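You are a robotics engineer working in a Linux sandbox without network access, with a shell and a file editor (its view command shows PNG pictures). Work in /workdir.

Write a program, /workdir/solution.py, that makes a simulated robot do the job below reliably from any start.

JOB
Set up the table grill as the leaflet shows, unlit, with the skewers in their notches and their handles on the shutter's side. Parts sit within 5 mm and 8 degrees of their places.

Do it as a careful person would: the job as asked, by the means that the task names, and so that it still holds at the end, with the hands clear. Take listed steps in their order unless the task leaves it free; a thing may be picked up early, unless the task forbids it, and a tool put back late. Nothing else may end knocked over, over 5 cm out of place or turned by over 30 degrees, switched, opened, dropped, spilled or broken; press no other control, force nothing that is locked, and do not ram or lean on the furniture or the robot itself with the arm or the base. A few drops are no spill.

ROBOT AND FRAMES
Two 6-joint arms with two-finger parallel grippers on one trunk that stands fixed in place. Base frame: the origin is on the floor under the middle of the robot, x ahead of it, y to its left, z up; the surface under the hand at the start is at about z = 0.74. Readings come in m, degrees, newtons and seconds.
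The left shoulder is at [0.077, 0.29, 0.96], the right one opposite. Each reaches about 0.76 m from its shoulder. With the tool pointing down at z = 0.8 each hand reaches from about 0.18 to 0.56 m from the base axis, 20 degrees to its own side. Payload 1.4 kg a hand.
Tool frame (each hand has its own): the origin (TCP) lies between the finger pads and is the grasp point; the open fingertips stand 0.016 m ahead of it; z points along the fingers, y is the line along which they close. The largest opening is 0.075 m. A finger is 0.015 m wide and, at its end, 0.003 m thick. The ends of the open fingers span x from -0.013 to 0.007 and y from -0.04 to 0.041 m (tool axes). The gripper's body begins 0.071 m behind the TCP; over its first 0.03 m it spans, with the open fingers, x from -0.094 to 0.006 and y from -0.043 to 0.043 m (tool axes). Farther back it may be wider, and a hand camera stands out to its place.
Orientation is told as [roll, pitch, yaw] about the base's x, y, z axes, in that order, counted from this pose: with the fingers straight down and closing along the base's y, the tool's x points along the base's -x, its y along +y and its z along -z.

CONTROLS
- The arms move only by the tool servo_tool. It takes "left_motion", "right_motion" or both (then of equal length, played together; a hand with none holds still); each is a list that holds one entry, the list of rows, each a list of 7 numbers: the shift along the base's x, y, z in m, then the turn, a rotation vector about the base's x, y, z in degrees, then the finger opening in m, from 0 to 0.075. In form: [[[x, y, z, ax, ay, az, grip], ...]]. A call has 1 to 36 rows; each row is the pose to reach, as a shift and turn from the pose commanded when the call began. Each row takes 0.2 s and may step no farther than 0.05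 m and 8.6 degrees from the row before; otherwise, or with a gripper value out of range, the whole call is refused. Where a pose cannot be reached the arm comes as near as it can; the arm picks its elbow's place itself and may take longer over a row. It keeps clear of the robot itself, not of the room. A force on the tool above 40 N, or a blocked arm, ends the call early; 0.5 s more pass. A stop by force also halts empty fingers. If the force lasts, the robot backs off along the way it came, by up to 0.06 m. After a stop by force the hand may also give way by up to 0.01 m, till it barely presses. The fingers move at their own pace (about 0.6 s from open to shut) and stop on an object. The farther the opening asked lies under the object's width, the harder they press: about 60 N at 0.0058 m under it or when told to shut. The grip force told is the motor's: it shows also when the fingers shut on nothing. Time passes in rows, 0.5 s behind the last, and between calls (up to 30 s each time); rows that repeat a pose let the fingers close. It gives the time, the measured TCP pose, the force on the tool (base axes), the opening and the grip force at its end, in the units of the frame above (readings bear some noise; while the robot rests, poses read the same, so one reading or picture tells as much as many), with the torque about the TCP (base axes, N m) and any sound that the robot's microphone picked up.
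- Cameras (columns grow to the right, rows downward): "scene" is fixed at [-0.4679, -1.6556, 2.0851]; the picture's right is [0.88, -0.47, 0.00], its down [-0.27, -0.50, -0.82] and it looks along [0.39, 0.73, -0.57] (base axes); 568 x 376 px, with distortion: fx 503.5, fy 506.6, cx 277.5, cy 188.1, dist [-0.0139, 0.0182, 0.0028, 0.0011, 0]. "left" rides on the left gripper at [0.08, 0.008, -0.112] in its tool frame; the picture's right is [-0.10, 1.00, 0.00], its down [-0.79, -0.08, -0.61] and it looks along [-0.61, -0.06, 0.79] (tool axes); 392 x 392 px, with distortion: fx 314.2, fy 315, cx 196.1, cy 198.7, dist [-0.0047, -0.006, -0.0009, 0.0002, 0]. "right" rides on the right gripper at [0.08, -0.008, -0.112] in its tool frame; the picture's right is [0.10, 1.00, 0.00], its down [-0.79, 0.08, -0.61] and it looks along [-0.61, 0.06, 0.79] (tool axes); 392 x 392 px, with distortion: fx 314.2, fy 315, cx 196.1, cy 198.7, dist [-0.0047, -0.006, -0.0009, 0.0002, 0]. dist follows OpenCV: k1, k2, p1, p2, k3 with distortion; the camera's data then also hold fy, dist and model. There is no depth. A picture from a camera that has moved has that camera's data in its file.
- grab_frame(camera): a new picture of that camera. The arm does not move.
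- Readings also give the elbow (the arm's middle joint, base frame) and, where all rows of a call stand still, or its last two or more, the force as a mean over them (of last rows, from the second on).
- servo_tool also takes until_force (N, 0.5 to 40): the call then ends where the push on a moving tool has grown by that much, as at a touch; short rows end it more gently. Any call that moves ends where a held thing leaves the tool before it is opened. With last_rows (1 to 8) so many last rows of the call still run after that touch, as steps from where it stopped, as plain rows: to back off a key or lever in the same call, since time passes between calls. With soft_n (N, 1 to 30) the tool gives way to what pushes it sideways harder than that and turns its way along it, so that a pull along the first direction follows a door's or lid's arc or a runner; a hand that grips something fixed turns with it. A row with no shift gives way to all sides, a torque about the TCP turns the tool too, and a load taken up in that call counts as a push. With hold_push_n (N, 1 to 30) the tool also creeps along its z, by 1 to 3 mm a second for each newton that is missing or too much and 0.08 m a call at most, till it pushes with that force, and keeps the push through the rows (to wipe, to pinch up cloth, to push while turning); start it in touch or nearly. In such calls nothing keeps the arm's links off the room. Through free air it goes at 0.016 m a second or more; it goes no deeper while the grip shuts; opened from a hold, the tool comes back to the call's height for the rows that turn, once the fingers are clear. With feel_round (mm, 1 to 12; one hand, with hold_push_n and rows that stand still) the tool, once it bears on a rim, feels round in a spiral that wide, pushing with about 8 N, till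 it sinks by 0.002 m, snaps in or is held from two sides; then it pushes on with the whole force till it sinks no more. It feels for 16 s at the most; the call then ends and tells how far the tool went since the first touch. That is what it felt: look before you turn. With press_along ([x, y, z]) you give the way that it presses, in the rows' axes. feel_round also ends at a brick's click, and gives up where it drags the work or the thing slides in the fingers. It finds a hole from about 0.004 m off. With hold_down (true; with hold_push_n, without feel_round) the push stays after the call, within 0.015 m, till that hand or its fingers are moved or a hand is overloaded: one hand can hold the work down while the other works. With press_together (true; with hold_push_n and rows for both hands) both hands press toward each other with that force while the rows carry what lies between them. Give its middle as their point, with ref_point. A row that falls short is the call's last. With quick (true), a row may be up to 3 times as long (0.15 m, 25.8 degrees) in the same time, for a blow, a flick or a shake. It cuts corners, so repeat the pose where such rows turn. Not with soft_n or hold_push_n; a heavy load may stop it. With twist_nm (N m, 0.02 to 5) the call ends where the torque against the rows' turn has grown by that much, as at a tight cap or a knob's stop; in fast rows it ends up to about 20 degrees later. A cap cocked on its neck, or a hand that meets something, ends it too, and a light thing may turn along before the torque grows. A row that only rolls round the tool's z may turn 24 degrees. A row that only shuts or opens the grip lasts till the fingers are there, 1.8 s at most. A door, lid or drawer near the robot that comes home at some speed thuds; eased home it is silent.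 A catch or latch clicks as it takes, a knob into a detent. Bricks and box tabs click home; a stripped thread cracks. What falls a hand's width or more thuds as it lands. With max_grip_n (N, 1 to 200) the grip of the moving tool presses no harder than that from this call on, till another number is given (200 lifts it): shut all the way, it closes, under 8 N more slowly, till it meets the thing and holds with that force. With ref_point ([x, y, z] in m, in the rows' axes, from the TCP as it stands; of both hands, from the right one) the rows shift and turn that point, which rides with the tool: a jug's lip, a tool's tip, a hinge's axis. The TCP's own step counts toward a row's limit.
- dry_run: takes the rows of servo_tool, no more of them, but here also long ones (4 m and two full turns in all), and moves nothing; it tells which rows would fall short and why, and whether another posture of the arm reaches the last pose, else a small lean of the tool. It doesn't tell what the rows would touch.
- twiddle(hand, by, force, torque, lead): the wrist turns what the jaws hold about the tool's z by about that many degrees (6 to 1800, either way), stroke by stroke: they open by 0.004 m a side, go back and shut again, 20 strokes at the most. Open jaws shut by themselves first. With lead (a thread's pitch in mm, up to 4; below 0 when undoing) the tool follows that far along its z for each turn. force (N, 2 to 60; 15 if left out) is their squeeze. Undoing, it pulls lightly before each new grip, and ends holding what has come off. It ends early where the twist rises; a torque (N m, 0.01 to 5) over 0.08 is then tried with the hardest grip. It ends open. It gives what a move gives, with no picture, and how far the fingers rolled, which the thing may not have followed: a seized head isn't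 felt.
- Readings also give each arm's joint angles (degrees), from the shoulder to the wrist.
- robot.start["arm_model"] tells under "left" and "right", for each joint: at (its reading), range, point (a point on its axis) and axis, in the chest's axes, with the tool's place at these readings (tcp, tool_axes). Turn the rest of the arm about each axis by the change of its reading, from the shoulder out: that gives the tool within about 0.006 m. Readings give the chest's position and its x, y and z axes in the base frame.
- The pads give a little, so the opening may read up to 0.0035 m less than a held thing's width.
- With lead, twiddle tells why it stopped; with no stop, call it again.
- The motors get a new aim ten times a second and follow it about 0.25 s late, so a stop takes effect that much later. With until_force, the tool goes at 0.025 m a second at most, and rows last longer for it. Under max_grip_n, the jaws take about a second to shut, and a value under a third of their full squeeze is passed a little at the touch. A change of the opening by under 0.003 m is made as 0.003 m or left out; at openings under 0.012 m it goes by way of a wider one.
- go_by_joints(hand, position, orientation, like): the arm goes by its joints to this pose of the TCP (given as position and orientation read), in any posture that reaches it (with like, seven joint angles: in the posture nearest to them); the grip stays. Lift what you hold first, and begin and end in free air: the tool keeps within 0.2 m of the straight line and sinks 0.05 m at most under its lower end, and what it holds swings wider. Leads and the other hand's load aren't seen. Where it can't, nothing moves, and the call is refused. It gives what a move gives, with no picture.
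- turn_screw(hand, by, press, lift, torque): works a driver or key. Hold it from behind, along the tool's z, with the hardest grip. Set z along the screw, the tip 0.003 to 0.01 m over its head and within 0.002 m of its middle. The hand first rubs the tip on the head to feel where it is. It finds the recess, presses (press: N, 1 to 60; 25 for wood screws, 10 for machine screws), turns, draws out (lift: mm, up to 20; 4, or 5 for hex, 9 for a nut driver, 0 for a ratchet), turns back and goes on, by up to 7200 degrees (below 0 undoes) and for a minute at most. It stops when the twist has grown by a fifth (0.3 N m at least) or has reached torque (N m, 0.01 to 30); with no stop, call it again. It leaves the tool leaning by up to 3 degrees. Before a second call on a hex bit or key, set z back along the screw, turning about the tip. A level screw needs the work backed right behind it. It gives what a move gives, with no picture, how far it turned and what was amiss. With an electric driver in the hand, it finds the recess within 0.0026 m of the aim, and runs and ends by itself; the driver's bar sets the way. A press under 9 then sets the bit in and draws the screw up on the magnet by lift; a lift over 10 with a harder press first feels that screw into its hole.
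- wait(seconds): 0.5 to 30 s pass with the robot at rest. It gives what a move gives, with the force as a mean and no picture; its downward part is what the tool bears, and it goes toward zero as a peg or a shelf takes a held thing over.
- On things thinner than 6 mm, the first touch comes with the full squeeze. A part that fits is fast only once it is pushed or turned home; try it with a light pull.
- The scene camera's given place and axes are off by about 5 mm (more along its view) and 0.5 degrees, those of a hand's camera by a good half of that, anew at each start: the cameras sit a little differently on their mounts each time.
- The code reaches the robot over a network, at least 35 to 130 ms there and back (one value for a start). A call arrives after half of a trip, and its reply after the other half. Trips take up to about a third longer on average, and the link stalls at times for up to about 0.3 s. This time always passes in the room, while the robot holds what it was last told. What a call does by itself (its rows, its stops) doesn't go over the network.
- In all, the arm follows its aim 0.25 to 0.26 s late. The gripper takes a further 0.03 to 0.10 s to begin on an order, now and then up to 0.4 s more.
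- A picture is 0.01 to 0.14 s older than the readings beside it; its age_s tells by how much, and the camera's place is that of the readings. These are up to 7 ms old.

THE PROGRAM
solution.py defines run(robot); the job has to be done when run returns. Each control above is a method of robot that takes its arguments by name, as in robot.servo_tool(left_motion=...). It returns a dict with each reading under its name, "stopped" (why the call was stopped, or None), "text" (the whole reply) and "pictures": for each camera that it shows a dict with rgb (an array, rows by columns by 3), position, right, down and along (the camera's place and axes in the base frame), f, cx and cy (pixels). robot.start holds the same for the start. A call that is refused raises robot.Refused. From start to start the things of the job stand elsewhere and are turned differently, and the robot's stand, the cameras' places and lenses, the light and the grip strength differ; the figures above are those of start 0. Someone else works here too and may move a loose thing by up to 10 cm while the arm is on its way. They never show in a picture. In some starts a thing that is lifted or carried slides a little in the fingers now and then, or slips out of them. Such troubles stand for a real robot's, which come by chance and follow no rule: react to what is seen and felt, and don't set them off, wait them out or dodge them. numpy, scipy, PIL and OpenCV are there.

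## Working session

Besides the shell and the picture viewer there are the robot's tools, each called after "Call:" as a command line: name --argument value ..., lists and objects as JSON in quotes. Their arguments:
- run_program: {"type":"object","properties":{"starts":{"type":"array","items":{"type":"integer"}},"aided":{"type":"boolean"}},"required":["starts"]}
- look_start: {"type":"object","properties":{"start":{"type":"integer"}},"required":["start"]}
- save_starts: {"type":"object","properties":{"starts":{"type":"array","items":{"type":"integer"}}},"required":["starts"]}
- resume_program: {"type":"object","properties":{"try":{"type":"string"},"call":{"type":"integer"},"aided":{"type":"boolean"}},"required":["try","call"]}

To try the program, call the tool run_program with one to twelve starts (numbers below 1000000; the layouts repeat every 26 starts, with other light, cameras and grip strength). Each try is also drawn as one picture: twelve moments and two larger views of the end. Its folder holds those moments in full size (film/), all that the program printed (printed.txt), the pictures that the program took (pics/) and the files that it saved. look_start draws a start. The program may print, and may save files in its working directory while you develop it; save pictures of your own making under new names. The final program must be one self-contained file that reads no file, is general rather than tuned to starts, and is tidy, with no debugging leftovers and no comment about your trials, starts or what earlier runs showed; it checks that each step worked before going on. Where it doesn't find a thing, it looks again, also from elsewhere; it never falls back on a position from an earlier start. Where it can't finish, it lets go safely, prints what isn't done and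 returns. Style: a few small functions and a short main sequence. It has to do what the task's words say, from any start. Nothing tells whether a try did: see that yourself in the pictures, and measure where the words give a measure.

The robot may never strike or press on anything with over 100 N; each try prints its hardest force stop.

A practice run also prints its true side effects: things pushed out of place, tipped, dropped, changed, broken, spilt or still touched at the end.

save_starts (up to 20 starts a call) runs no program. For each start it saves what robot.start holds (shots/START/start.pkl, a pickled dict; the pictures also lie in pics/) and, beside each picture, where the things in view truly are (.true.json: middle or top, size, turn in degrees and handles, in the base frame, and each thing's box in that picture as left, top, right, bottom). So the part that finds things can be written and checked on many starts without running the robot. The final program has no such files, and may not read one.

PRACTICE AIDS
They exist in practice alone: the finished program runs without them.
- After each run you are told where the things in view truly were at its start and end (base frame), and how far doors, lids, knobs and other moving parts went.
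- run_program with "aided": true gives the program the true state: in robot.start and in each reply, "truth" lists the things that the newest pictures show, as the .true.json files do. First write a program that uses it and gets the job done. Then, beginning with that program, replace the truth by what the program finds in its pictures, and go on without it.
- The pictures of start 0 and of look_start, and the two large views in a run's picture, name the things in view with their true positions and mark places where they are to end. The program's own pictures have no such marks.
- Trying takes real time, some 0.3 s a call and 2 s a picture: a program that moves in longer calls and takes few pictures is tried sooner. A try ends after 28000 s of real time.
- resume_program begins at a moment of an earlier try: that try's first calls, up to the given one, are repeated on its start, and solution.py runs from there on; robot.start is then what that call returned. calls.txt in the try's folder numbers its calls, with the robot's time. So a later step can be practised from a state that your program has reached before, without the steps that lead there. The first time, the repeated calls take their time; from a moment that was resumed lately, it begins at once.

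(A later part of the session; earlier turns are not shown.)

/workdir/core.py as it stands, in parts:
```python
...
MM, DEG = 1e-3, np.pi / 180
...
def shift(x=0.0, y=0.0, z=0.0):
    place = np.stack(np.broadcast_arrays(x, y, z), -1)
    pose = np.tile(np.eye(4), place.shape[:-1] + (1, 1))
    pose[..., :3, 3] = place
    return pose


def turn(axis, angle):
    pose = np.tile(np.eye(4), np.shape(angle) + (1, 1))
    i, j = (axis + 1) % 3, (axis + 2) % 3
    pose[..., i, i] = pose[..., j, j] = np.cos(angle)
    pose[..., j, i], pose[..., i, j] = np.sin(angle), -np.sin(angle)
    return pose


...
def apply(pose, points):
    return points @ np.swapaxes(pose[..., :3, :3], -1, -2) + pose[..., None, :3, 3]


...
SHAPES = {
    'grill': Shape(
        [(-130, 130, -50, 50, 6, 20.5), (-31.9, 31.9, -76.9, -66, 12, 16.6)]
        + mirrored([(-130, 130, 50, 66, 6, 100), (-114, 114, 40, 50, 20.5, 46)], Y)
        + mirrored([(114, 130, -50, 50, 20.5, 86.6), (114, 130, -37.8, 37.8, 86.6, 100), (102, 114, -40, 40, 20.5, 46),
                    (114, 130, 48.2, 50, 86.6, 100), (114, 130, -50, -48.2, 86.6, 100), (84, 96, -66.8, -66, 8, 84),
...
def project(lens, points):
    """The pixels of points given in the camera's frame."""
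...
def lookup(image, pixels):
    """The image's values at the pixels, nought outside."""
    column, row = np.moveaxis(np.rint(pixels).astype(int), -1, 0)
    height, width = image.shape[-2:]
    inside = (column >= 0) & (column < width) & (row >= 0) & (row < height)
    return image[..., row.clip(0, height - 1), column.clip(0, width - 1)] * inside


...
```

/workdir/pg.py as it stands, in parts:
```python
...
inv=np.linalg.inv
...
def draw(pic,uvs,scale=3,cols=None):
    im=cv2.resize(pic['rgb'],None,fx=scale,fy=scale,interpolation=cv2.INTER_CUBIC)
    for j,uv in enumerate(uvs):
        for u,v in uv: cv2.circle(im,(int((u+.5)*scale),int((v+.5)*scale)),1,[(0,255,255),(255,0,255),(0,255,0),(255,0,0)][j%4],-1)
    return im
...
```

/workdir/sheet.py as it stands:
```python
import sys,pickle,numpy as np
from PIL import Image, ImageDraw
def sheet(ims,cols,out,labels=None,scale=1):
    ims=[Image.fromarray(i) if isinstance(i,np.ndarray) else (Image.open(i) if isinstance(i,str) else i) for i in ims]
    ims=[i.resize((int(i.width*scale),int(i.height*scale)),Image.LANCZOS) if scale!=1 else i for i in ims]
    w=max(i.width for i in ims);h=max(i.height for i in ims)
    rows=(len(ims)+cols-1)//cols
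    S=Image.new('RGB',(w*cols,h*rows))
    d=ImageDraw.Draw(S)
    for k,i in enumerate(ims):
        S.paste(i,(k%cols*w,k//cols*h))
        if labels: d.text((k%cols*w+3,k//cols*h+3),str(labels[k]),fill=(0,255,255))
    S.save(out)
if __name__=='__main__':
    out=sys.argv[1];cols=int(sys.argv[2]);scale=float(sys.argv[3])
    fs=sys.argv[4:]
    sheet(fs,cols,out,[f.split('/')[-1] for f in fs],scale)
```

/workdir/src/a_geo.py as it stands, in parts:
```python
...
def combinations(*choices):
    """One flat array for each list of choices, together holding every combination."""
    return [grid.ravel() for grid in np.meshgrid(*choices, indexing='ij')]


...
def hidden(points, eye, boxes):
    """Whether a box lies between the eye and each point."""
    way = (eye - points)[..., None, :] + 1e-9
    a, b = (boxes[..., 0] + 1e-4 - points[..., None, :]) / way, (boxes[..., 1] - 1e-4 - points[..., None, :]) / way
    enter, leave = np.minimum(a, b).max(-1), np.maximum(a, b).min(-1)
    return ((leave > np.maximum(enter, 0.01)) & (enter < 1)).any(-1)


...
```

Call:
run_program --starts '[16,1,2,3,4,5,8,12,13,22,23,11]' --aided true

```text
start 16: the program crashed; ended at 21 s after 20 calls; force stops 0; side effects: none; picture: runs/010_start16/film.png
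truly, at the start (base frame, m): ash pan middle [0.72, -0.291, 0.752], turned -87.0 degrees; fire grate middle [0.438, -0.254, 0.752], turned -84.0 degrees; fire grate middle [0.557, -0.24, 0.752], turned -89.0 degrees; charcoal stick middle [0.447, -0.356, 0.751], turned 160.0 degrees; charcoal stick middle [0.606, -0.394, 0.751], turned 20.0 degrees; charcoal stick middle [0.751, 0.072, 0.751], turned 142.0 degrees; charcoal stick middle [0.494, -0.11, 0.751], turned -102.0 degrees; vent shutter middle [0.402, 0.227, 0.766], turned -109.0 degrees; skewer rail middle [0.393, 0.024, 0.752], turned -92.0 degrees; skewer rail middle [0.449, -0.024, 0.752], turned -89.0 degrees; chicken skewer middle [0.484, 0.227, 0.754], turned 2.0 degrees; leek skewer middle [0.654, 0.261, 0.754], turned 3.0 degrees; chicken skewer middle [0.532, 0.229, 0.754], turned 2.0 degrees; leek skewer middle [0.789, 0.241, 0.75], turned 16.0 degrees; chicken skewer middle [0.58, 0.231, 0.754], turned 2.0 degrees; shutter holder middle [0.402, 0.227, 0.748], turned -109.0 degrees
truly, at the end (base frame, m): ash pan middle [0.72, -0.291, 0.752], turned -87.0 degrees; fire grate middle [0.438, -0.254, 0.752], turned -84.0 degrees; fire grate middle [0.557, -0.24, 0.752], turned -89.0 degrees; charcoal stick middle [0.447, -0.356, 0.751], turned 160.0 degrees; charcoal stick middle [0.606, -0.394, 0.751], turned 20.0 degrees; charcoal stick middle [0.751, 0.072, 0.751], turned 142.0 degrees; charcoal stick middle [0.494, -0.11, 0.751], turned -102.0 degrees; vent shutter middle [0.402, 0.227, 0.766], turned -109.0 degrees; skewer rail middle [0.393, 0.024, 0.752], turned -92.0 degrees; skewer rail middle [0.449, -0.024, 0.752], turned -89.0 degrees; chicken skewer middle [0.484, 0.227, 0.754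], turned 2.0 degrees; leek skewer middle [0.654, 0.261, 0.754], turned 3.0 degrees; chicken skewer middle [0.532, 0.229, 0.754], turned 2.0 degrees; leek skewer middle [0.789, 0.241, 0.75], turned 16.0 degrees; chicken skewer middle [0.58, 0.231, 0.754], turned 2.0 degrees; shutter holder middle [0.402, 0.227, 0.748], turned -109.0 degrees
Traceback (most recent call last):
  File "solution.py", line 682, in run
    t=[t for t in truths if 'grill' in t['name']][0];print(t['centre'],t['yaw'])
      ~~~~~~~~~~~~~~~~~~~~~~~~~~~~~~~~~~~~~~~~~~~^^^
IndexError: list index out of range

start 1: the program ran to its end; ended at 57 s after 39 calls; force stops 0; side effects: none; picture: runs/010_start1/film.png
truly, at the start (base frame, m): ash pan middle [0.637, -0.213, 0.752], turned 83.0 degrees; fire grate middle [0.342, -0.168, 0.752], turned -90.0 degrees; fire grate middle [0.458, -0.154, 0.752], turned -89.0 degrees; charcoal stick middle [0.342, -0.283, 0.751], turned 22.0 degrees; charcoal stick middle [0.525, -0.266, 0.751], turned -133.0 degrees; charcoal stick middle [0.403, 0.168, 0.751], turned -94.0 degrees; charcoal stick middle [0.403, -0.038, 0.751], turned -89.0 degrees; vent shutter middle [0.289, 0.315, 0.766], turned -92.0 degrees; skewer rail middle [0.3, 0.1, 0.752], turned -90.0 degrees; skewer rail middle [0.344, 0.05, 0.752], turned 82.0 degrees; chicken skewer middle [0.664, 0.452, 0.75], turned 169.0 degrees; leek skewer middle [0.37, 0.341, 0.754], turned -171.0 degrees; chicken skewer middle [0.484, 0.337, 0.754], turned -159.0 degrees; leek skewer middle [0.57, 0.366, 0.754], turned 0.0 degrees; chicken skewer middle [0.634, 0.073, 0.75], turned 11.0 degrees; shutter holder middle [0.289, 0.315, 0.748], turned -92.0 degrees
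truly, at the end (base frame, m): ash pan middle [0.637, -0.213, 0.752], turned 83.0 degrees; fire grate middle [0.342, -0.168, 0.752], turned -90.0 degrees; fire grate middle [0.458, -0.154, 0.752], turned -89.0 degrees; charcoal stick middle [0.342, -0.283, 0.751], turned 22.0 degrees; charcoal stick middle [0.525, -0.266, 0.751], turned -133.0 degrees; charcoal stick middle [0.403, 0.168, 0.751], turned -94.0 degrees; charcoal stick middle [0.403, -0.038, 0.751], turned -89.0 degrees; vent shutter middle [0.289, 0.315, 0.766], turned -92.0 degrees; skewer rail middle [0.3, 0.1, 0.752], turned -90.0 degrees; skewer rail middle [0.344, 0.05, 0.752], turned 82.0 degrees; chicken skewer middle [0.664, 0.452, 0.75], turned 169.0 degrees; leek skewer middle [0.37, 0.341, 0.754], turned -171.0 degrees; chicken skewer middle [0.484, 0.337, 0.754], turned -159.0 degrees; leek skewer middle [0.57, 0.366, 0.754], turned 0.0 degrees; chicken skewer middle [0.634, 0.073, 0.75], turned 11.0 degrees; shutter holder middle [0.289, 0.315, 0.748], turned -92.0 degrees
[0.51, 0.063, 0.79] -90.0
0.99

start 2: the program ran to its end; ended at 57 s after 41 calls; force stops 0; side effects: none; picture: runs/010_start2/film.png
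truly, at the start (base frame, m): ash pan middle [0.57, -0.198, 0.752], turned 89.0 degrees; fire grate middle [0.281, -0.158, 0.752], turned 114.0 degrees; fire grate middle [0.428, -0.162, 0.752], turned -86.0 degrees; charcoal stick middle [0.279, -0.29, 0.751], turned -2.0 degrees; charcoal stick middle [0.397, -0.278, 0.751], turned 24.0 degrees; charcoal stick middle [0.36, 0.121, 0.751], turned -90.0 degrees; charcoal stick middle [0.351, 0.018, 0.751], turned -90.0 degrees; vent shutter middle [0.268, 0.321, 0.766], turned -106.0 degrees; skewer rail middle [0.268, 0.057, 0.752], turned -88.0 degrees; skewer rail middle [0.317, 0.065, 0.752], turned -90.0 degrees; chicken skewer middle [0.369, 0.372, 0.754], turned -13.0 degrees; leek skewer middle [0.51, 0.341, 0.754], turned -13.0 degrees; chicken skewer middle [0.416, 0.362, 0.754], turned -13.0 degrees; leek skewer middle [0.605, 0.169, 0.75], turned -15.0 degrees; chicken skewer middle [0.463, 0.351, 0.754], turned -13.0 degrees; shutter holder middle [0.268, 0.321, 0.748], turned -106.0 degrees
truly, at the end (base frame, m): ash pan middle [0.57, -0.198, 0.752], turned 89.0 degrees; fire grate middle [0.281, -0.158, 0.752], turned 114.0 degrees; fire grate middle [0.428, -0.162, 0.752], turned -86.0 degrees; charcoal stick middle [0.279, -0.29, 0.751], turned -2.0 degrees; charcoal stick middle [0.397, -0.278, 0.751], turned 24.0 degrees; charcoal stick middle [0.36, 0.121, 0.751], turned -90.0 degrees; charcoal stick middle [0.351, 0.018, 0.751], turned -90.0 degrees; vent shutter middle [0.268, 0.321, 0.766], turned -106.0 degrees; skewer rail middle [0.268, 0.057, 0.752], turned -88.0 degrees; skewer rail middle [0.317, 0.065, 0.752], turned -90.0 degrees; chicken skewer middle [0.369, 0.372, 0.754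], turned -13.0 degrees; leek skewer middle [0.51, 0.341, 0.754], turned -13.0 degrees; chicken skewer middle [0.416, 0.362, 0.754], turned -13.0 degrees; chicken skewer middle [0.463, 0.351, 0.754], turned -13.0 degrees; shutter holder middle [0.268, 0.321, 0.748], turned -106.0 degrees; drilled slat middle [0.256, -0.429, 0.75], turned 0.0 degrees
[0.461, 0.062, 0.79] -90.0
0.99

start 3: the program ran to its end; ended at 65 s after 47 calls; force stops 0; side effects: none; picture: runs/010_start3/film.png
truly, at the start (base frame, m): ash pan middle [0.648, -0.189, 0.752], turned 94.0 degrees; fire grate middle [0.352, -0.281, 0.752], turned -86.0 degrees; fire grate middle [0.487, -0.269, 0.752], turned -83.0 degrees; charcoal stick middle [0.307, -0.376, 0.751], turned 8.0 degrees; charcoal stick middle [0.451, -0.373, 0.751], turned 5.0 degrees; charcoal stick middle [0.391, 0.041, 0.751], turned 98.0 degrees; charcoal stick middle [0.268, -0.165, 0.751], turned -94.0 degrees; vent shutter middle [0.302, 0.227, 0.766], turned -85.0 degrees; skewer rail middle [0.31, 0.019, 0.752], turned -91.0 degrees; skewer rail middle [0.34, -0.013, 0.752], turned -90.0 degrees; chicken skewer middle [0.383, 0.244, 0.754], turned 1.0 degrees; leek skewer middle [0.527, 0.248, 0.754], turned 1.0 degrees; chicken skewer middle [0.432, 0.22, 0.754], turned 1.0 degrees; leek skewer middle [0.672, 0.098, 0.75], turned 176.0 degrees; chicken skewer middle [0.479, 0.247, 0.754], turned 1.0 degrees; shutter holder middle [0.302, 0.227, 0.748], turned -85.0 degrees
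truly, at the end (base frame, m): ash pan middle [0.648, -0.189, 0.752], turned 94.0 degrees; fire grate middle [0.352, -0.281, 0.752], turned -86.0 degrees; fire grate middle [0.487, -0.269, 0.752], turned -83.0 degrees; charcoal stick middle [0.307, -0.376, 0.751], turned 8.0 degrees; charcoal stick middle [0.451, -0.373, 0.751], turned 5.0 degrees; charcoal stick middle [0.391, 0.041, 0.751], turned 98.0 degrees; charcoal stick middle [0.268, -0.165, 0.751], turned -94.0 degrees; vent shutter middle [0.302, 0.227, 0.766], turned -85.0 degrees; skewer rail middle [0.31, 0.019, 0.752], turned -91.0 degrees; skewer rail middle [0.34, -0.013, 0.752], turned -90.0 degrees; chicken skewer middle [0.383, 0.244, 0.754], turned 1.0 degrees; leek skewer middle [0.527, 0.248, 0.754], turned 1.0 degrees; chicken skewer middle [0.432, 0.22, 0.754], turned 1.0 degrees; leek skewer middle [0.672, 0.098, 0.75], turned 176.0 degrees; chicken skewer middle [0.479, 0.247, 0.754], turned 1.0 degrees; shutter holder middle [0.302, 0.227, 0.748], turned -85.0 degrees
[0.511, -0.037, 0.79] -90.0
0.99

start 4: the program ran to its end; ended at 62 s after 39 calls; force stops 0; side effects: none; picture: runs/010_start4/film.png
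truly, at the start (base frame, m): ash pan middle [0.55, -0.053, 0.752], turned -84.0 degrees; fire grate middle [0.292, -0.005, 0.752], turned -91.0 degrees; fire grate middle [0.411, -0.007, 0.752], turned -92.0 degrees; charcoal stick middle [0.278, -0.105, 0.751], turned -13.0 degrees; charcoal stick middle [0.316, 0.091, 0.751], turned -5.0 degrees; charcoal stick middle [0.61, 0.264, 0.751], turned -62.0 degrees; charcoal stick middle [0.582, 0.119, 0.751], turned -98.0 degrees; vent shutter middle [0.27, 0.527, 0.766], turned -91.0 degrees; skewer rail middle [0.265, 0.278, 0.752], turned -87.0 degrees; skewer rail middle [0.218, 0.231, 0.752], turned -85.0 degrees; chicken skewer middle [0.338, 0.45, 0.754], turned 180.0 degrees; leek skewer middle [0.493, 0.483, 0.754], turned 5.0 degrees; chicken skewer middle [0.397, 0.476, 0.754], turned 5.0 degrees; chicken skewer middle [0.445, 0.48, 0.754], turned 5.0 degrees; clay table grill middle [0.46, 0.213, 0.79], turned -90.0 degrees; drilled slat middle [0.256, -0.279, 0.75], turned 0.0 degrees
truly, at the end (base frame, m): ash pan middle [0.55, -0.053, 0.752], turned -84.0 degrees; fire grate middle [0.292, -0.005, 0.752], turned -91.0 degrees; fire grate middle [0.411, -0.007, 0.752], turned -92.0 degrees; charcoal stick middle [0.278, -0.105, 0.751], turned -13.0 degrees; charcoal stick middle [0.61, 0.264, 0.751], turned -62.0 degrees; charcoal stick middle [0.582, 0.119, 0.751], turned -98.0 degrees; vent shutter middle [0.27, 0.527, 0.766], turned -91.0 degrees; skewer rail middle [0.265, 0.278, 0.752], turned -87.0 degrees; skewer rail middle [0.218, 0.231, 0.752], turned -85.0 degrees; chicken skewer middle [0.338, 0.45, 0.754], turned 180.0 degrees; leek skewer middle [0.493, 0.483, 0.754], turned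 5.0 degrees; chicken skewer middle [0.397, 0.476, 0.754], turned 5.0 degrees; leek skewer middle [0.609, 0.57, 0.75], turned -119.0 degrees; chicken skewer middle [0.445, 0.48, 0.754], turned 5.0 degrees; drilled slat middle [0.256, -0.279, 0.75], turned 0.0 degrees; drilled slat middle [0.312, -0.279, 0.75], turned 0.0 degrees
[0.46, 0.213, 0.79] -90.0
1.0

start 5: the program ran to its end; ended at 57 s after 41 calls; force stops 0; side effects: none; picture: runs/010_start5/film.png
truly, at the start (base frame, m): ash pan middle [0.592, -0.139, 0.752], turned -95.0 degrees; fire grate middle [0.34, -0.117, 0.752], turned 171.0 degrees; fire grate middle [0.468, -0.114, 0.752], turned -89.0 degrees; charcoal stick middle [0.306, -0.226, 0.751], turned 150.0 degrees; charcoal stick middle [0.453, -0.223, 0.751], turned -170.0 degrees; charcoal stick middle [0.648, 0.174, 0.751], turned -23.0 degrees; charcoal stick middle [0.405, 0.141, 0.751], turned -93.0 degrees; vent shutter middle [0.308, 0.372, 0.766], turned -92.0 degrees; skewer rail middle [0.308, 0.095, 0.752], turned -86.0 degrees; skewer rail middle [0.354, 0.09, 0.752], turned -92.0 degrees; chicken skewer middle [0.388, 0.387, 0.754], turned 6.0 degrees; leek skewer middle [0.531, 0.402, 0.754], turned 6.0 degrees; chicken skewer middle [0.435, 0.392, 0.754], turned 6.0 degrees; leek skewer middle [0.665, 0.414, 0.75], turned 91.0 degrees; chicken skewer middle [0.483, 0.397, 0.754], turned 6.0 degrees; shutter holder middle [0.308, 0.372, 0.748], turned -92.0 degrees
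truly, at the end (base frame, m): ash pan middle [0.592, -0.139, 0.752], turned -95.0 degrees; fire grate middle [0.34, -0.117, 0.752], turned 171.0 degrees; fire grate middle [0.468, -0.114, 0.752], turned -89.0 degrees; charcoal stick middle [0.306, -0.226, 0.751], turned 150.0 degrees; charcoal stick middle [0.453, -0.223, 0.751], turned -170.0 degrees; charcoal stick middle [0.648, 0.174, 0.751], turned -23.0 degrees; charcoal stick middle [0.405, 0.141, 0.751], turned -93.0 degrees; vent shutter middle [0.308, 0.372, 0.766], turned -92.0 degrees; skewer rail middle [0.308, 0.095, 0.752], turned -86.0 degrees; skewer rail middle [0.354, 0.09, 0.752], turned -92.0 degrees; chicken skewer middle [0.388, 0.387, 0.754], turned 6.0 degrees; leek skewer middle [0.531, 0.402, 0.754], turned 6.0 degrees; chicken skewer middle [0.435, 0.392, 0.754], turned 6.0 degrees; leek skewer middle [0.665, 0.414, 0.75], turned 91.0 degrees; chicken skewer middle [0.483, 0.397, 0.754], turned 6.0 degrees; drilled slat middle [0.306, -0.379, 0.75], turned 0.0 degrees
[0.51, 0.113, 0.79] -90.0
0.99

start 8: the program ran to its end; ended at 64 s after 49 calls; force stops 0; side effects: none; picture: runs/010_start8/film.png
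truly, at the start (base frame, m): ash pan middle [0.727, -0.309, 0.752], turned -81.0 degrees; fire grate middle [0.428, -0.237, 0.752], turned -87.0 degrees; fire grate middle [0.56, -0.264, 0.752], turned -81.0 degrees; charcoal stick middle [0.415, -0.363, 0.751], turned 5.0 degrees; charcoal stick middle [0.585, -0.396, 0.751], turned -25.0 degrees; charcoal stick middle [0.509, 0.039, 0.751], turned -88.0 degrees; charcoal stick middle [0.506, -0.07, 0.751], turned -93.0 degrees; vent shutter middle [0.414, 0.271, 0.766], turned -107.0 degrees; skewer rail middle [0.402, -0.018, 0.752], turned -90.0 degrees; skewer rail middle [0.455, -0.017, 0.752], turned -85.0 degrees; chicken skewer middle [0.49, 0.225, 0.754], turned 0.0 degrees; leek skewer middle [0.609, 0.225, 0.754], turned 175.0 degrees; chicken skewer middle [0.538, 0.225, 0.754], turned 0.0 degrees; leek skewer middle [0.682, 0.225, 0.754], turned 0.0 degrees; chicken skewer middle [0.75, 0.158, 0.75], turned -171.0 degrees; shutter holder middle [0.414, 0.271, 0.748], turned -107.0 degrees
truly, at the end (base frame, m): ash pan middle [0.727, -0.309, 0.752], turned -81.0 degrees; fire grate middle [0.428, -0.237, 0.752], turned -87.0 degrees; fire grate middle [0.56, -0.264, 0.752], turned -81.0 degrees; charcoal stick middle [0.415, -0.363, 0.751], turned 5.0 degrees; charcoal stick middle [0.585, -0.396, 0.751], turned -25.0 degrees; charcoal stick middle [0.509, 0.039, 0.751], turned -88.0 degrees; charcoal stick middle [0.506, -0.07, 0.751], turned -93.0 degrees; vent shutter middle [0.414, 0.271, 0.766], turned -107.0 degrees; skewer rail middle [0.402, -0.018, 0.752], turned -90.0 degrees; skewer rail middle [0.455, -0.017, 0.752], turned -85.0 degrees; chicken skewer middle [0.49, 0.225, 0.754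], turned 0.0 degrees; leek skewer middle [0.609, 0.225, 0.754], turned 175.0 degrees; chicken skewer middle [0.538, 0.225, 0.754], turned 0.0 degrees; leek skewer middle [0.682, 0.225, 0.754], turned 0.0 degrees; chicken skewer middle [0.75, 0.158, 0.75], turned -171.0 degrees; shutter holder middle [0.414, 0.271, 0.748], turned -107.0 degrees
[0.611, -0.037, 0.79] -90.0
   MISS [ 6.50814919 -0.54717978  1.60359949  0.27855455  0.52134423 -0.37544695] None [-27.36542486 -13.34399858 135.72831952  29.71708437 -14.69946886
  -7.55233444]
   MISS [ 7.53882816  1.07644521 -2.45956962 -0.14935118  1.40229536 -0.88972343] None [  0. -25.  95.  84.   0.   0.]
0.99

start 12: the program ran to its end; ended at 52 s after 37 calls; force stops 0; side effects: none; picture: runs/010_start12/film.png
truly, at the start (base frame, m): ash pan middle [0.538, -0.227, 0.752], turned -87.0 degrees; fire grate middle [0.221, -0.144, 0.752], turned -99.0 degrees; fire grate middle [0.359, -0.144, 0.752], turned 0.0 degrees; charcoal stick middle [0.22, -0.313, 0.751], turned 1.0 degrees; charcoal stick middle [0.338, -0.246, 0.751], turned 28.0 degrees; charcoal stick middle [0.298, 0.15, 0.751], turned -88.0 degrees; vent shutter middle [0.238, 0.331, 0.766], turned -91.0 degrees; skewer rail middle [0.259, 0.107, 0.752], turned -88.0 degrees; chicken skewer middle [0.336, 0.369, 0.754], turned 5.0 degrees; leek skewer middle [0.48, 0.381, 0.754], turned 5.0 degrees; chicken skewer middle [0.384, 0.373, 0.754], turned 5.0 degrees; leek skewer middle [0.581, 0.168, 0.75], turned 12.0 degrees; chicken skewer middle [0.432, 0.377, 0.754], turned 5.0 degrees; clay table grill middle [0.41, 0.063, 0.79], turned -90.0 degrees; shutter holder middle [0.238, 0.331, 0.748], turned -91.0 degrees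; skewer platter middle [0.432, 0.376, 0.744], turned -85.0 degrees
truly, at the end (base frame, m): ash pan middle [0.538, -0.227, 0.752], turned -87.0 degrees; fire grate middle [0.221, -0.144, 0.752], turned -99.0 degrees; fire grate middle [0.359, -0.144, 0.752], turned 0.0 degrees; charcoal stick middle [0.22, -0.313, 0.751], turned 1.0 degrees; charcoal stick middle [0.338, -0.246, 0.751], turned 28.0 degrees; charcoal stick middle [0.298, 0.15, 0.751], turned -88.0 degrees; vent shutter middle [0.238, 0.331, 0.766], turned -91.0 degrees; skewer rail middle [0.259, 0.107, 0.752], turned -88.0 degrees; chicken skewer middle [0.336, 0.369, 0.754], turned 5.0 degrees; leek skewer middle [0.48, 0.381, 0.754], turned 5.0 degrees; chicken skewer middle [0.384, 0.373, 0.754], turned 5.0 degrees; leek skewer middle [0.581, 0.168, 0.75], turned 12.0 degrees; chicken skewer middle [0.432, 0.377, 0.754], turned 5.0 degrees; shutter holder middle [0.238, 0.331, 0.748], turned -91.0 degrees; drilled slat middle [0.262, -0.429, 0.75], turned 0.0 degrees; drilled slat middle [0.206, -0.429, 0.75], turned 0.0 degrees
[0.41, 0.063, 0.79] -90.0
0.99

start 13: the program ran to its end; ended at 60 s after 47 calls; force stops 0; side effects: none; picture: runs/010_start13/film.png
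truly, at the start (base frame, m): ash pan middle [0.687, -0.237, 0.752], turned 84.0 degrees; fire grate middle [0.4, -0.219, 0.752], turned -4.0 degrees; fire grate middle [0.574, -0.196, 0.752], turned 89.0 degrees; charcoal stick middle [0.362, -0.325, 0.751], turned 1.0 degrees; charcoal stick middle [0.534, -0.321, 0.751], turned -95.0 degrees; charcoal stick middle [0.441, 0.099, 0.751], turned -93.0 degrees; charcoal stick middle [0.454, -0.095, 0.751], turned 89.0 degrees; vent shutter middle [0.358, 0.3, 0.766], turned -85.0 degrees; skewer rail middle [0.351, 0.003, 0.752], turned -81.0 degrees; skewer rail middle [0.403, 0.053, 0.752], turned -89.0 degrees; chicken skewer middle [0.435, 0.316, 0.754], turned -1.0 degrees; leek skewer middle [0.579, 0.313, 0.754], turned -1.0 degrees; chicken skewer middle [0.483, 0.315, 0.754], turned -1.0 degrees; leek skewer middle [0.627, 0.312, 0.754], turned -1.0 degrees; chicken skewer middle [0.714, 0.244, 0.75], turned 164.0 degrees; shutter holder middle [0.358, 0.3, 0.748], turned -85.0 degrees
truly, at the end (base frame, m): ash pan middle [0.687, -0.237, 0.752], turned 84.0 degrees; fire grate middle [0.4, -0.219, 0.752], turned -4.0 degrees; fire grate middle [0.574, -0.196, 0.752], turned 89.0 degrees; charcoal stick middle [0.362, -0.325, 0.751], turned 1.0 degrees; charcoal stick middle [0.534, -0.321, 0.751], turned -95.0 degrees; charcoal stick middle [0.441, 0.099, 0.751], turned -93.0 degrees; charcoal stick middle [0.454, -0.095, 0.751], turned 89.0 degrees; vent shutter middle [0.358, 0.3, 0.766], turned -85.0 degrees; skewer rail middle [0.351, 0.003, 0.752], turned -81.0 degrees; skewer rail middle [0.403, 0.053, 0.752], turned -89.0 degrees; chicken skewer middle [0.435, 0.316, 0.754], turned -1.0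 degrees; leek skewer middle [0.579, 0.313, 0.754], turned -1.0 degrees; chicken skewer middle [0.483, 0.315, 0.754], turned -1.0 degrees; leek skewer middle [0.627, 0.312, 0.754], turned -1.0 degrees; chicken skewer middle [0.714, 0.244, 0.75], turned 164.0 degrees; shutter holder middle [0.358, 0.3, 0.748], turned -85.0 degrees
[0.56, 0.013, 0.79] -90.0
1.0

start 22: the program ran to its end; ended at 61 s after 37 calls; force stops 0; side effects: none; picture: runs/010_start22/film.png
truly, at the start (base frame, m): ash pan middle [0.707, 0.252, 0.752], turned 151.0 degrees; fire grate middle [0.443, 0.086, 0.752], turned -67.0 degrees; fire grate middle [0.565, 0.175, 0.752], turned -73.0 degrees; charcoal stick middle [0.525, -0.014, 0.751], turned 101.0 degrees; charcoal stick middle [0.638, 0.082, 0.751], turned 65.0 degrees; charcoal stick middle [0.297, 0.346, 0.751], turned -35.0 degrees; charcoal stick middle [0.438, 0.542, 0.751], turned -150.0 degrees; vent shutter middle [0.104, 0.458, 0.766], turned -34.0 degrees; skewer rail middle [0.256, 0.242, 0.752], turned 143.0 degrees; skewer rail middle [0.307, 0.253, 0.752], turned -45.0 degrees; chicken skewer middle [0.179, 0.526, 0.754], turned 41.0 degrees; leek skewer middle [0.288, 0.62, 0.754], turned 41.0 degrees; chicken skewer middle [0.215, 0.557, 0.754], turned 41.0 degrees; leek skewer middle [0.31, 0.688, 0.754], turned 42.0 degrees; chicken skewer middle [0.251, 0.589, 0.754], turned 41.0 degrees; shutter holder middle [0.104, 0.458, 0.748], turned -34.0 degrees
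truly, at the end (base frame, m): ash pan middle [0.707, 0.252, 0.752], turned 151.0 degrees; fire grate middle [0.443, 0.086, 0.752], turned -67.0 degrees; fire grate middle [0.565, 0.175, 0.752], turned -73.0 degrees; charcoal stick middle [0.525, -0.014, 0.751], turned 101.0 degrees; charcoal stick middle [0.638, 0.082, 0.751], turned 65.0 degrees; charcoal stick middle [0.297, 0.346, 0.751], turned -35.0 degrees; charcoal stick middle [0.438, 0.542, 0.751], turned -150.0 degrees; skewer rail middle [0.256, 0.242, 0.752], turned 143.0 degrees; skewer rail middle [0.307, 0.253, 0.752], turned -45.0 degrees; chicken skewer middle [0.179, 0.526, 0.754], turned 41.0 degrees; leek skewer middle [0.288, 0.62, 0.754], turned 41.0 degrees; chicken skewer middle [0.215, 0.557, 0.754], turned 41.0 degrees; leek skewer middle [0.31, 0.688, 0.754], turned 42.0 degrees; chicken skewer middle [0.251, 0.589, 0.754], turned 41.0 degrees; clay table grill middle [0.423, 0.37, 0.79], turned -45.0 degrees; shutter holder middle [0.104, 0.458, 0.748], turned -34.0 degrees
   MISS [-3.38203836 -5.98010349  1.6725065   0.42116105 -1.00502319  0.17626339] None [ 30.96402809   3.31440668  82.24870771  69.52623279  -1.20752849
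 -35.14989392]
[0.423, 0.37, 0.79] -45.0
   MISS [ 4.17565178 -0.20311896 -4.63602748  0.43628669  0.23498981 -1.00468829] None [ 50.79180219  11.15121787 105.30710749  79.58937922  -0.79541859
 -55.85748706]
   MISS [-6.64866277 -2.15991467 -0.43882797  0.10685756 -0.9020206  -0.92120845] None [ 10.25398405  32.69419285  73.35202439  69.18147766 -24.90196186
 -32.37220073]
   MISS [ 7.16483622 -1.88642241 -2.53683788  0.04622176  1.00308996  0.89144748] None [  0. -25.  95.  84.   0.   0.]
1.0

start 23: the program ran to its end; ended at 52 s after 39 calls; force stops 0; side effects: none; picture: runs/010_start23/film.png
truly, at the start (base frame, m): ash pan middle [0.684, -0.203, 0.752], turned -102.0 degrees; fire grate middle [0.435, -0.161, 0.752], turned -94.0 degrees; fire grate middle [0.556, -0.179, 0.752], turned -90.0 degrees; charcoal stick middle [0.441, -0.306, 0.751], turned -12.0 degrees; charcoal stick middle [0.551, -0.296, 0.751], turned 5.0 degrees; charcoal stick middle [0.763, 0.041, 0.751], turned 73.0 degrees; charcoal stick middle [0.5, 0.019, 0.751], turned -93.0 degrees; vent shutter middle [0.396, 0.329, 0.766], turned -105.0 degrees; skewer rail middle [0.387, 0.12, 0.752], turned -90.0 degrees; skewer rail middle [0.443, 0.044, 0.752], turned -82.0 degrees; chicken skewer middle [0.478, 0.316, 0.754], turned 2.0 degrees; leek skewer middle [0.622, 0.32, 0.754], turned 2.0 degrees; chicken skewer middle [0.526, 0.317, 0.754], turned 2.0 degrees; leek skewer middle [0.774, 0.241, 0.75], turned 17.0 degrees; chicken skewer middle [0.574, 0.319, 0.754], turned 2.0 degrees; drilled slat middle [0.406, -0.429, 0.75], turned 0.0 degrees
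truly, at the end (base frame, m): ash pan middle [0.684, -0.203, 0.752], turned -102.0 degrees; fire grate middle [0.435, -0.161, 0.752], turned -94.0 degrees; fire grate middle [0.556, -0.179, 0.752], turned -90.0 degrees; charcoal stick middle [0.441, -0.306, 0.751], turned -12.0 degrees; charcoal stick middle [0.551, -0.296, 0.751], turned 5.0 degrees; charcoal stick middle [0.763, 0.041, 0.751], turned 73.0 degrees; charcoal stick middle [0.5, 0.019, 0.751], turned -93.0 degrees; vent shutter middle [0.396, 0.329, 0.766], turned -105.0 degrees; skewer rail middle [0.387, 0.12, 0.752], turned -90.0 degrees; skewer rail middle [0.443, 0.044, 0.752], turned -82.0 degrees; chicken skewer middle [0.478, 0.316, 0.754], turned 2.0 degrees; leek skewer middle [0.622, 0.32, 0.754], turned 2.0 degrees; chicken skewer middle [0.526, 0.317, 0.754], turned 2.0 degrees; leek skewer middle [0.774, 0.241, 0.75], turned 17.0 degrees; chicken skewer middle [0.574, 0.319, 0.754], turned 2.0 degrees; shutter holder middle [0.396, 0.329, 0.748], turned -105.0 degrees
   MISS [-3.07003096 -3.55548733  3.77076269  0.17924126 -0.31787355 -0.3777468 ] None [ 30.96402809   3.31440668  82.24870771  69.52623281  -1.20752848
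 -35.14989392]
[0.61, 0.063, 0.79] -90.0
0.99

start 11: the program ran to its end; ended at 61 s after 39 calls; force stops 0; side effects: none; picture: runs/010_start11/film.png
truly, at the start (base frame, m): ash pan middle [0.614, -0.226, 0.752], turned -89.0 degrees; fire grate middle [0.324, -0.175, 0.752], turned -90.0 degrees; fire grate middle [0.453, -0.166, 0.752], turned -89.0 degrees; charcoal stick middle [0.333, -0.302, 0.751], turned -18.0 degrees; charcoal stick middle [0.452, -0.297, 0.751], turned -4.0 degrees; charcoal stick middle [0.388, 0.069, 0.751], turned -90.0 degrees; charcoal stick middle [0.658, -0.016, 0.751], turned 159.0 degrees; vent shutter middle [0.307, 0.322, 0.766], turned -92.0 degrees; skewer rail middle [0.298, 0.049, 0.752], turned -80.0 degrees; skewer rail middle [0.346, 0.063, 0.752], turned -90.0 degrees; chicken skewer middle [0.387, 0.335, 0.754], turned 1.0 degrees; leek skewer middle [0.74, 0.358, 0.75], turned 70.0 degrees; chicken skewer middle [0.435, 0.336, 0.754], turned 1.0 degrees; chicken skewer middle [0.483, 0.337, 0.754], turned 1.0 degrees; shutter holder middle [0.307, 0.322, 0.748], turned -92.0 degrees; skewer platter middle [0.483, 0.336, 0.744], turned -89.0 degrees
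truly, at the end (base frame, m): ash pan middle [0.614, -0.226, 0.752], turned -89.0 degrees; fire grate middle [0.324, -0.175, 0.752], turned -90.0 degrees; fire grate middle [0.453, -0.166, 0.752], turned -89.0 degrees; charcoal stick middle [0.333, -0.302, 0.751], turned -18.0 degrees; charcoal stick middle [0.452, -0.297, 0.751], turned -4.0 degrees; charcoal stick middle [0.388, 0.069, 0.751], turned -90.0 degrees; charcoal stick middle [0.658, -0.016, 0.751], turned 159.0 degrees; vent shutter middle [0.307, 0.322, 0.766], turned -92.0 degrees; skewer rail middle [0.298, 0.049, 0.752], turned -80.0 degrees; skewer rail middle [0.346, 0.063, 0.752], turned -90.0 degrees; chicken skewer middle [0.387, 0.335, 0.754], turned 1.0 degrees; leek skewer middle [0.74, 0.358, 0.75], turned 70.0 degrees; chicken skewer middle [0.435, 0.336, 0.754], turned 1.0 degrees; chicken skewer middle [0.483, 0.337, 0.754], turned 1.0 degrees; shutter holder middle [0.307, 0.322, 0.748], turned -92.0 degrees; drilled slat middle [0.306, -0.429, 0.75], turned 0.0 degrees
[0.51, 0.063, 0.79] -90.0
1.0
```

```bash
cd /workdir; cat > ds.py <<'E'
from core import *
import pickle,glob
from sheet import sheet
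from pg import draw
np.set_printoptions(precision=3,suppress=True,linewidth=170)
KIND={'ash pan':'pan','fire grate':'grate','charcoal stick':'charcoal','vent shutter':'shutter','skewer rail':'rail','chicken skewer':'chicken','leek skewer':'leek','clay table grill':'grill','shutter holder':'holder','skewer platter':'platter'}
def tpose(t):
    T=shift(t['centre'][0],t['centre'][1],t['foot_top_z'][0])@turn(Z,t['yaw']*DEG);k=KIND[t['name']]
    if k=='grill':return T@shift(0,5.4*MM)
    if k in('chicken','leek'):return T@turn(Z,90*DEG)@shift(0.017)
    return T
def load(n):
    L=pickle.load(open(sorted(glob.glob(f'/workdir/runs/0[01]?_start{n}/log.pkl'))[-1],'rb'));T={}
    for l in L:
        for t in l['truth']:
            if t['name'] in KIND:T[(t['name'],tuple(t['centre']))]=(KIND[t['name']],tpose(t))
    return L,list(T.values())
NS=[14,1,2,3,4,5,8,12,13,22,23,11]
E
cat > t6.py <<'E'
from ds import *
ims=[]
for n in (14,8,4):
    L,T=load(n);print(n,len(T),[round(l['q'],2) for l in L])
    G=[p for k,p in T if k=='grill'][0]
    lf=G@shift(-0.045,0.172)@turn(X,-30*DEG)
    for l in L[2:5]+L[7:19:2][:5]:
        uv=[project(l['pic'],apply(inv(l['eye'])@p,SHAPES[k].skin)) for k,p in T if k!='grill']
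        im=draw(l['pic'],[np.vstack(uv)[::3],project(l['pic'],apply(inv(l['eye'])@lf,SHAPES['leaflet'].skin))],2)
        ims.append(im)
sheet(ims,6,'view/a.png',None,0.42)
E
python t6.py
```

```text
14 18 [0, 0, 0, 0, 0, np.float64(0.96), np.float64(0.9), np.float64(0.93), np.float64(0.46), np.float64(0.83), 0.0, np.float64(0.9), np.float64(0.89), 0.0, 0.0, np.float64(0.99), np.float64(0.9), np.float64(0.93)]
8 18 [0, 0, 0, 0, 0, 0, 0, 0, 0, 0, np.float64(0.84), np.float64(0.81), np.float64(0.73), 0.0, 0.0, np.float64(0.89), np.float64(0.75), np.float64(0.92), np.float64(0.9), np.float64(0.93), 0.0, np.float64(0.91), 0.0, np.float64(0.89)]
4 18 [0, 0, 0, 0, 0, np.float64(0.92), np.float64(0.91), np.float64(0.69), np.float64(0.87), np.float64(0.94), np.float64(0.93), np.float64(0.95), np.float64(0.99), 0.0, np.float64(0.86), np.float64(0.89), 0.0, np.float64(0.72), 0.0]
```

View /workdir/view/a.png

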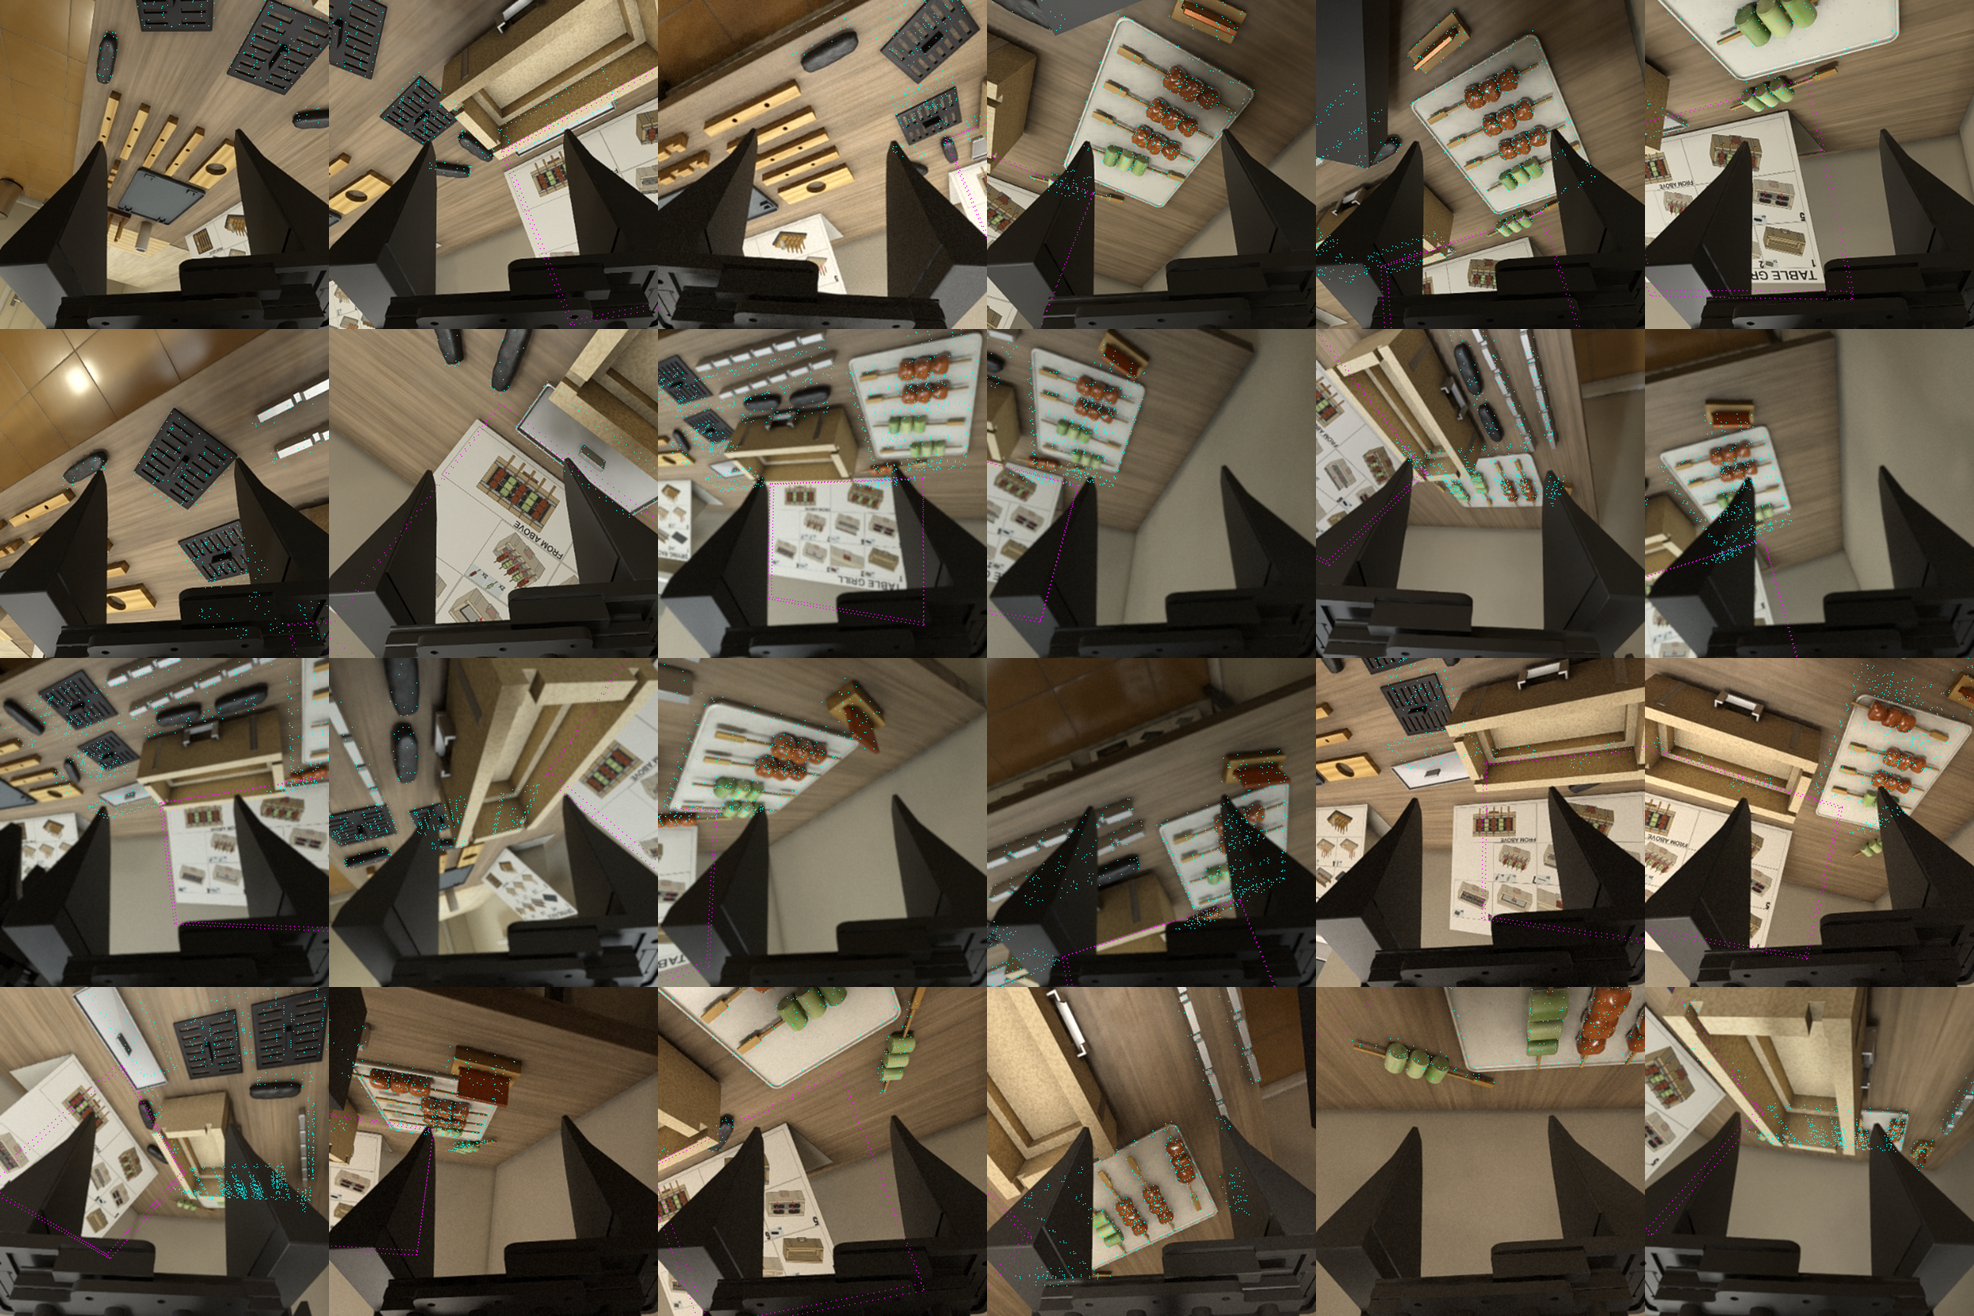

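```bash
cd /workdir; cat > t7.py <<'E'
from ds import *
def colours(pic,free,table_px):
    lg=np.log(cv2.GaussianBlur(pic['rgb'].astype(np.float32),(0,0),0.8)+4)
    F=lg@np.float32([[1/3,1,-0.45],[1/3,0,1],[1/3,-1,-0.55]])
    s=np.moveaxis(lookup(np.moveaxis(F,-1,0),table_px),0,-1)[lookup(free,table_px)]
    if len(s)<30:return None,None
    d=norm((s[:,None,1:]-s[None,::max(1,len(s)//200),1:])/(0.06,0.02),axis=-1)
    m=s[::max(1,len(s)//200)][np.exp(-d*d).sum(0).argmax()]
    F[...,1:]-=m[1:]
    wood=(np.exp(-np.sum((F[...,1:]/(0.08,0.025))**2,-1))*free).astype(np.float32)
    sm=lambda a:cv2.resize(cv2.GaussianBlur(cv2.resize(a,None,fx=1/8,fy=1/8,interpolation=cv2.INTER_AREA),(0,0),4),a.shape[::-1])
    F[...,0]-=(sm(F[...,0]*wood)+0.003*m[0])/(sm(wood)+0.003)
    return F,m
def tops(k):
    r=np.random.default_rng(1)
    U=lambda x,y,z:np.c_[r.uniform(*x,150),r.uniform(*y,150),r.uniform(*z,150)]*MM
    if k=='grate':return U((-50,50),(-7,7),(5,5))
    if k=='pan':return U((-90,90),(-30,30),(2,2))
    if k=='charcoal':return U((-30,30),(-6,6),(14,14))
    if k=='rail':return U((10,34),(-2,2),(24,24))+np.c_[r.integers(-3,3,150)*0.044,np.zeros((150,2))]
    if k in('chicken','leek'):return U((-5,5),(-6,6),(12,12))+np.c_[r.integers(-1,2,150)*0.0235,np.zeros((150,2))]
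    if k=='shutter':return U((-24,24),(0,0),(25,43))
    if k=='holder':return U((-30,30),(8,13),(16,16))
    if k=='platter':return U((-85,85),(-125,-118),(4,4))
    if k=='grill':return U((-120,120),(54,62),(100,100))
if __name__=='__main__':
  D={};M=[]
  for n in NS:
    L,T=load(n);G=[p for k,p in T if k=='grill'][0]
    x,y=combinations(np.arange(-0.45,0.5,0.012),np.arange(-0.23,0.2,0.012));grid=np.c_[x,y,0*x]
    for l in L:
        if l['grill'] is None:continue
        E=inv(l['eye']);eye=l['eye'][:3,3]
        gr=grid[~hidden(grid,apply(inv(G),eye[None])[0],SHAPES['grill'].bounds[None]*1.05-[[0,0],[0,0],[.01,0]])]
        loc=apply(E@G,gr);px=project(l['pic'],loc[loc[:,2]>0.05]);F,m=colours(l['pic'],l['free'],px)
        if F is None:continue
        M.append(np.r_[n,l['side']=='left',m]);Fm=np.moveaxis(F,-1,0)
        D.setdefault('table',[]).append(lookup(Fm,px).T[lookup(l['free'],px)][::10])
        for k,p in T:
            P=apply(p,tops(k))
            if k!='grill':P=P[~hidden(apply(inv(G),P),apply(inv(G),eye[None])[0],SHAPES['grill'].bounds[None])]
            loc=apply(E,P);loc=loc[(loc[:,2]>0.05)&(norm(loc,axis=1)<0.5)];px=project(l['pic'],loc)
            D.setdefault(k,[]).append(lookup(Fm,px).T[lookup(l['free'],px)])
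  for k,v in D.items():
    v=np.vstack(v);print(k.ljust(9),len(v),*[np.percentile(v[:,i],[5,25,50,75,95]).round(2) for i in range(3)])
  M=np.array(M)
  for n in NS:
    for s in(0,1):print(n,s,M[(M[:,0]==n)&(M[:,1]==s),3].round(2))
E
python t7.py
```

```text
table     10143 [-0.9  -0.15  0.03  0.13  0.58] [-0.32 -0.12 -0.01  0.03  0.39] [-0.05 -0.02 -0.    0.01  0.11]
pan       3479 [-0.27  0.16  0.26  0.36  0.53] [-0.35 -0.32 -0.3  -0.28 -0.19] [-0.05 -0.05 -0.04 -0.04 -0.02]
grate     8136 [-2.15 -0.91 -0.71 -0.59 -0.38] [-0.35 -0.32 -0.3  -0.26 -0.1 ] [-0.08 -0.07 -0.06 -0.05 -0.02]
charcoal  20137 [-0.79 -0.51 -0.35 -0.21  0.07] [-0.38 -0.33 -0.31 -0.28 -0.21] [-0.07 -0.06 -0.05 -0.04 -0.03]
shutter   4018 [-1.23 -1.14 -0.95 -0.24  0.68] [0.22 0.84 1.51 1.76 1.92] [-0.04  0.02  0.14  0.21  0.28]
rail      10918 [0.09 0.33 0.53 0.65 0.99] [-0.39 -0.33 -0.29 -0.26 -0.2 ] [-0.07 -0.05 -0.04 -0.03 -0.02]
chicken   14122 [-0.88 -0.43 -0.14  0.12  0.48] [-0.05  0.26  0.54  0.82  1.15] [-0.1  -0.08 -0.04  0.02  0.09]
leek      8505 [-0.28  0.02  0.24  0.39  0.56] [-0.17 -0.11 -0.07  0.    0.23] [0.1  0.15 0.2  0.24 0.34]
holder    4039 [-1.24 -1.15 -0.99  0.18  0.56] [0.14 0.41 1.5  1.79 1.93] [-0.    0.09  0.16  0.23  0.28]
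grill     7999 [0.23 0.32 0.37 0.57 0.66] [-0.22 -0.18 -0.14 -0.08 -0.04] [-0.01 -0.    0.01  0.02  0.05]
platter   4908 [-0.03  0.52  0.61  0.68  0.86] [-0.4  -0.32 -0.3  -0.25  0.07] [-0.06 -0.04 -0.04 -0.03  0.01]
14 0 [0.36]
14 1 [0.36 0.36 0.44 0.36 0.39 0.37 0.42 0.07 0.35 0.57 0.37 0.34]
1 0 [0.47 0.46 0.37 0.38 0.38]
1 1 [0.35 0.35 0.43 0.41 0.42 0.45 0.35 0.4 ]
2 0 [0.39 0.4  0.34 0.35 0.33 0.38 0.35]
2 1 [0.29 0.29 0.36 0.29 0.3  0.3  0.3  0.06]
3 0 [0.52 0.52 0.45 0.43 0.47 0.46 0.42]
3 1 [0.42 0.41 0.5  0.47 0.43 0.43]
4 0 [0.44 0.44 0.36 0.38 0.38]
4 1 [0.46 0.45 0.53 0.47 0.51 0.48 0.24 0.51 0.58]
5 0 [0.41 0.41 0.35 0.35 0.33 0.36]
5 1 [0.41 0.41 0.5  0.43 0.48 0.41 0.49 0.48 0.4 ]
8 0 [0.37 0.38 0.32 0.32 0.29 0.28 0.32]
8 1 [0.28 0.28 0.36 0.37 0.36 0.35 0.31]
12 0 [0.12 0.34 0.35 0.38 0.36 0.38]
12 1 [0.42 0.41 0.47 0.48 0.44 0.43 0.46]
13 0 [0.49 0.49 0.43 0.44 0.44 0.43 0.43]
13 1 [0.39 0.39 0.46 0.43 0.39 0.4 ]
22 0 [0.39]
22 1 [0.36 0.36 0.46 0.35 0.45 0.14 0.37 0.36 0.35 0.53 0.49 0.35]
23 0 [0.45 0.46 0.39 0.41 0.39 0.42]
23 1 [0.31 0.3  0.37 0.38 0.29 0.35]
11 0 [0.57 0.57 0.48 0.48 0.5  0.57]
11 1 [0.41 0.41 0.51 0.16 0.51 0.4  0.49]
```

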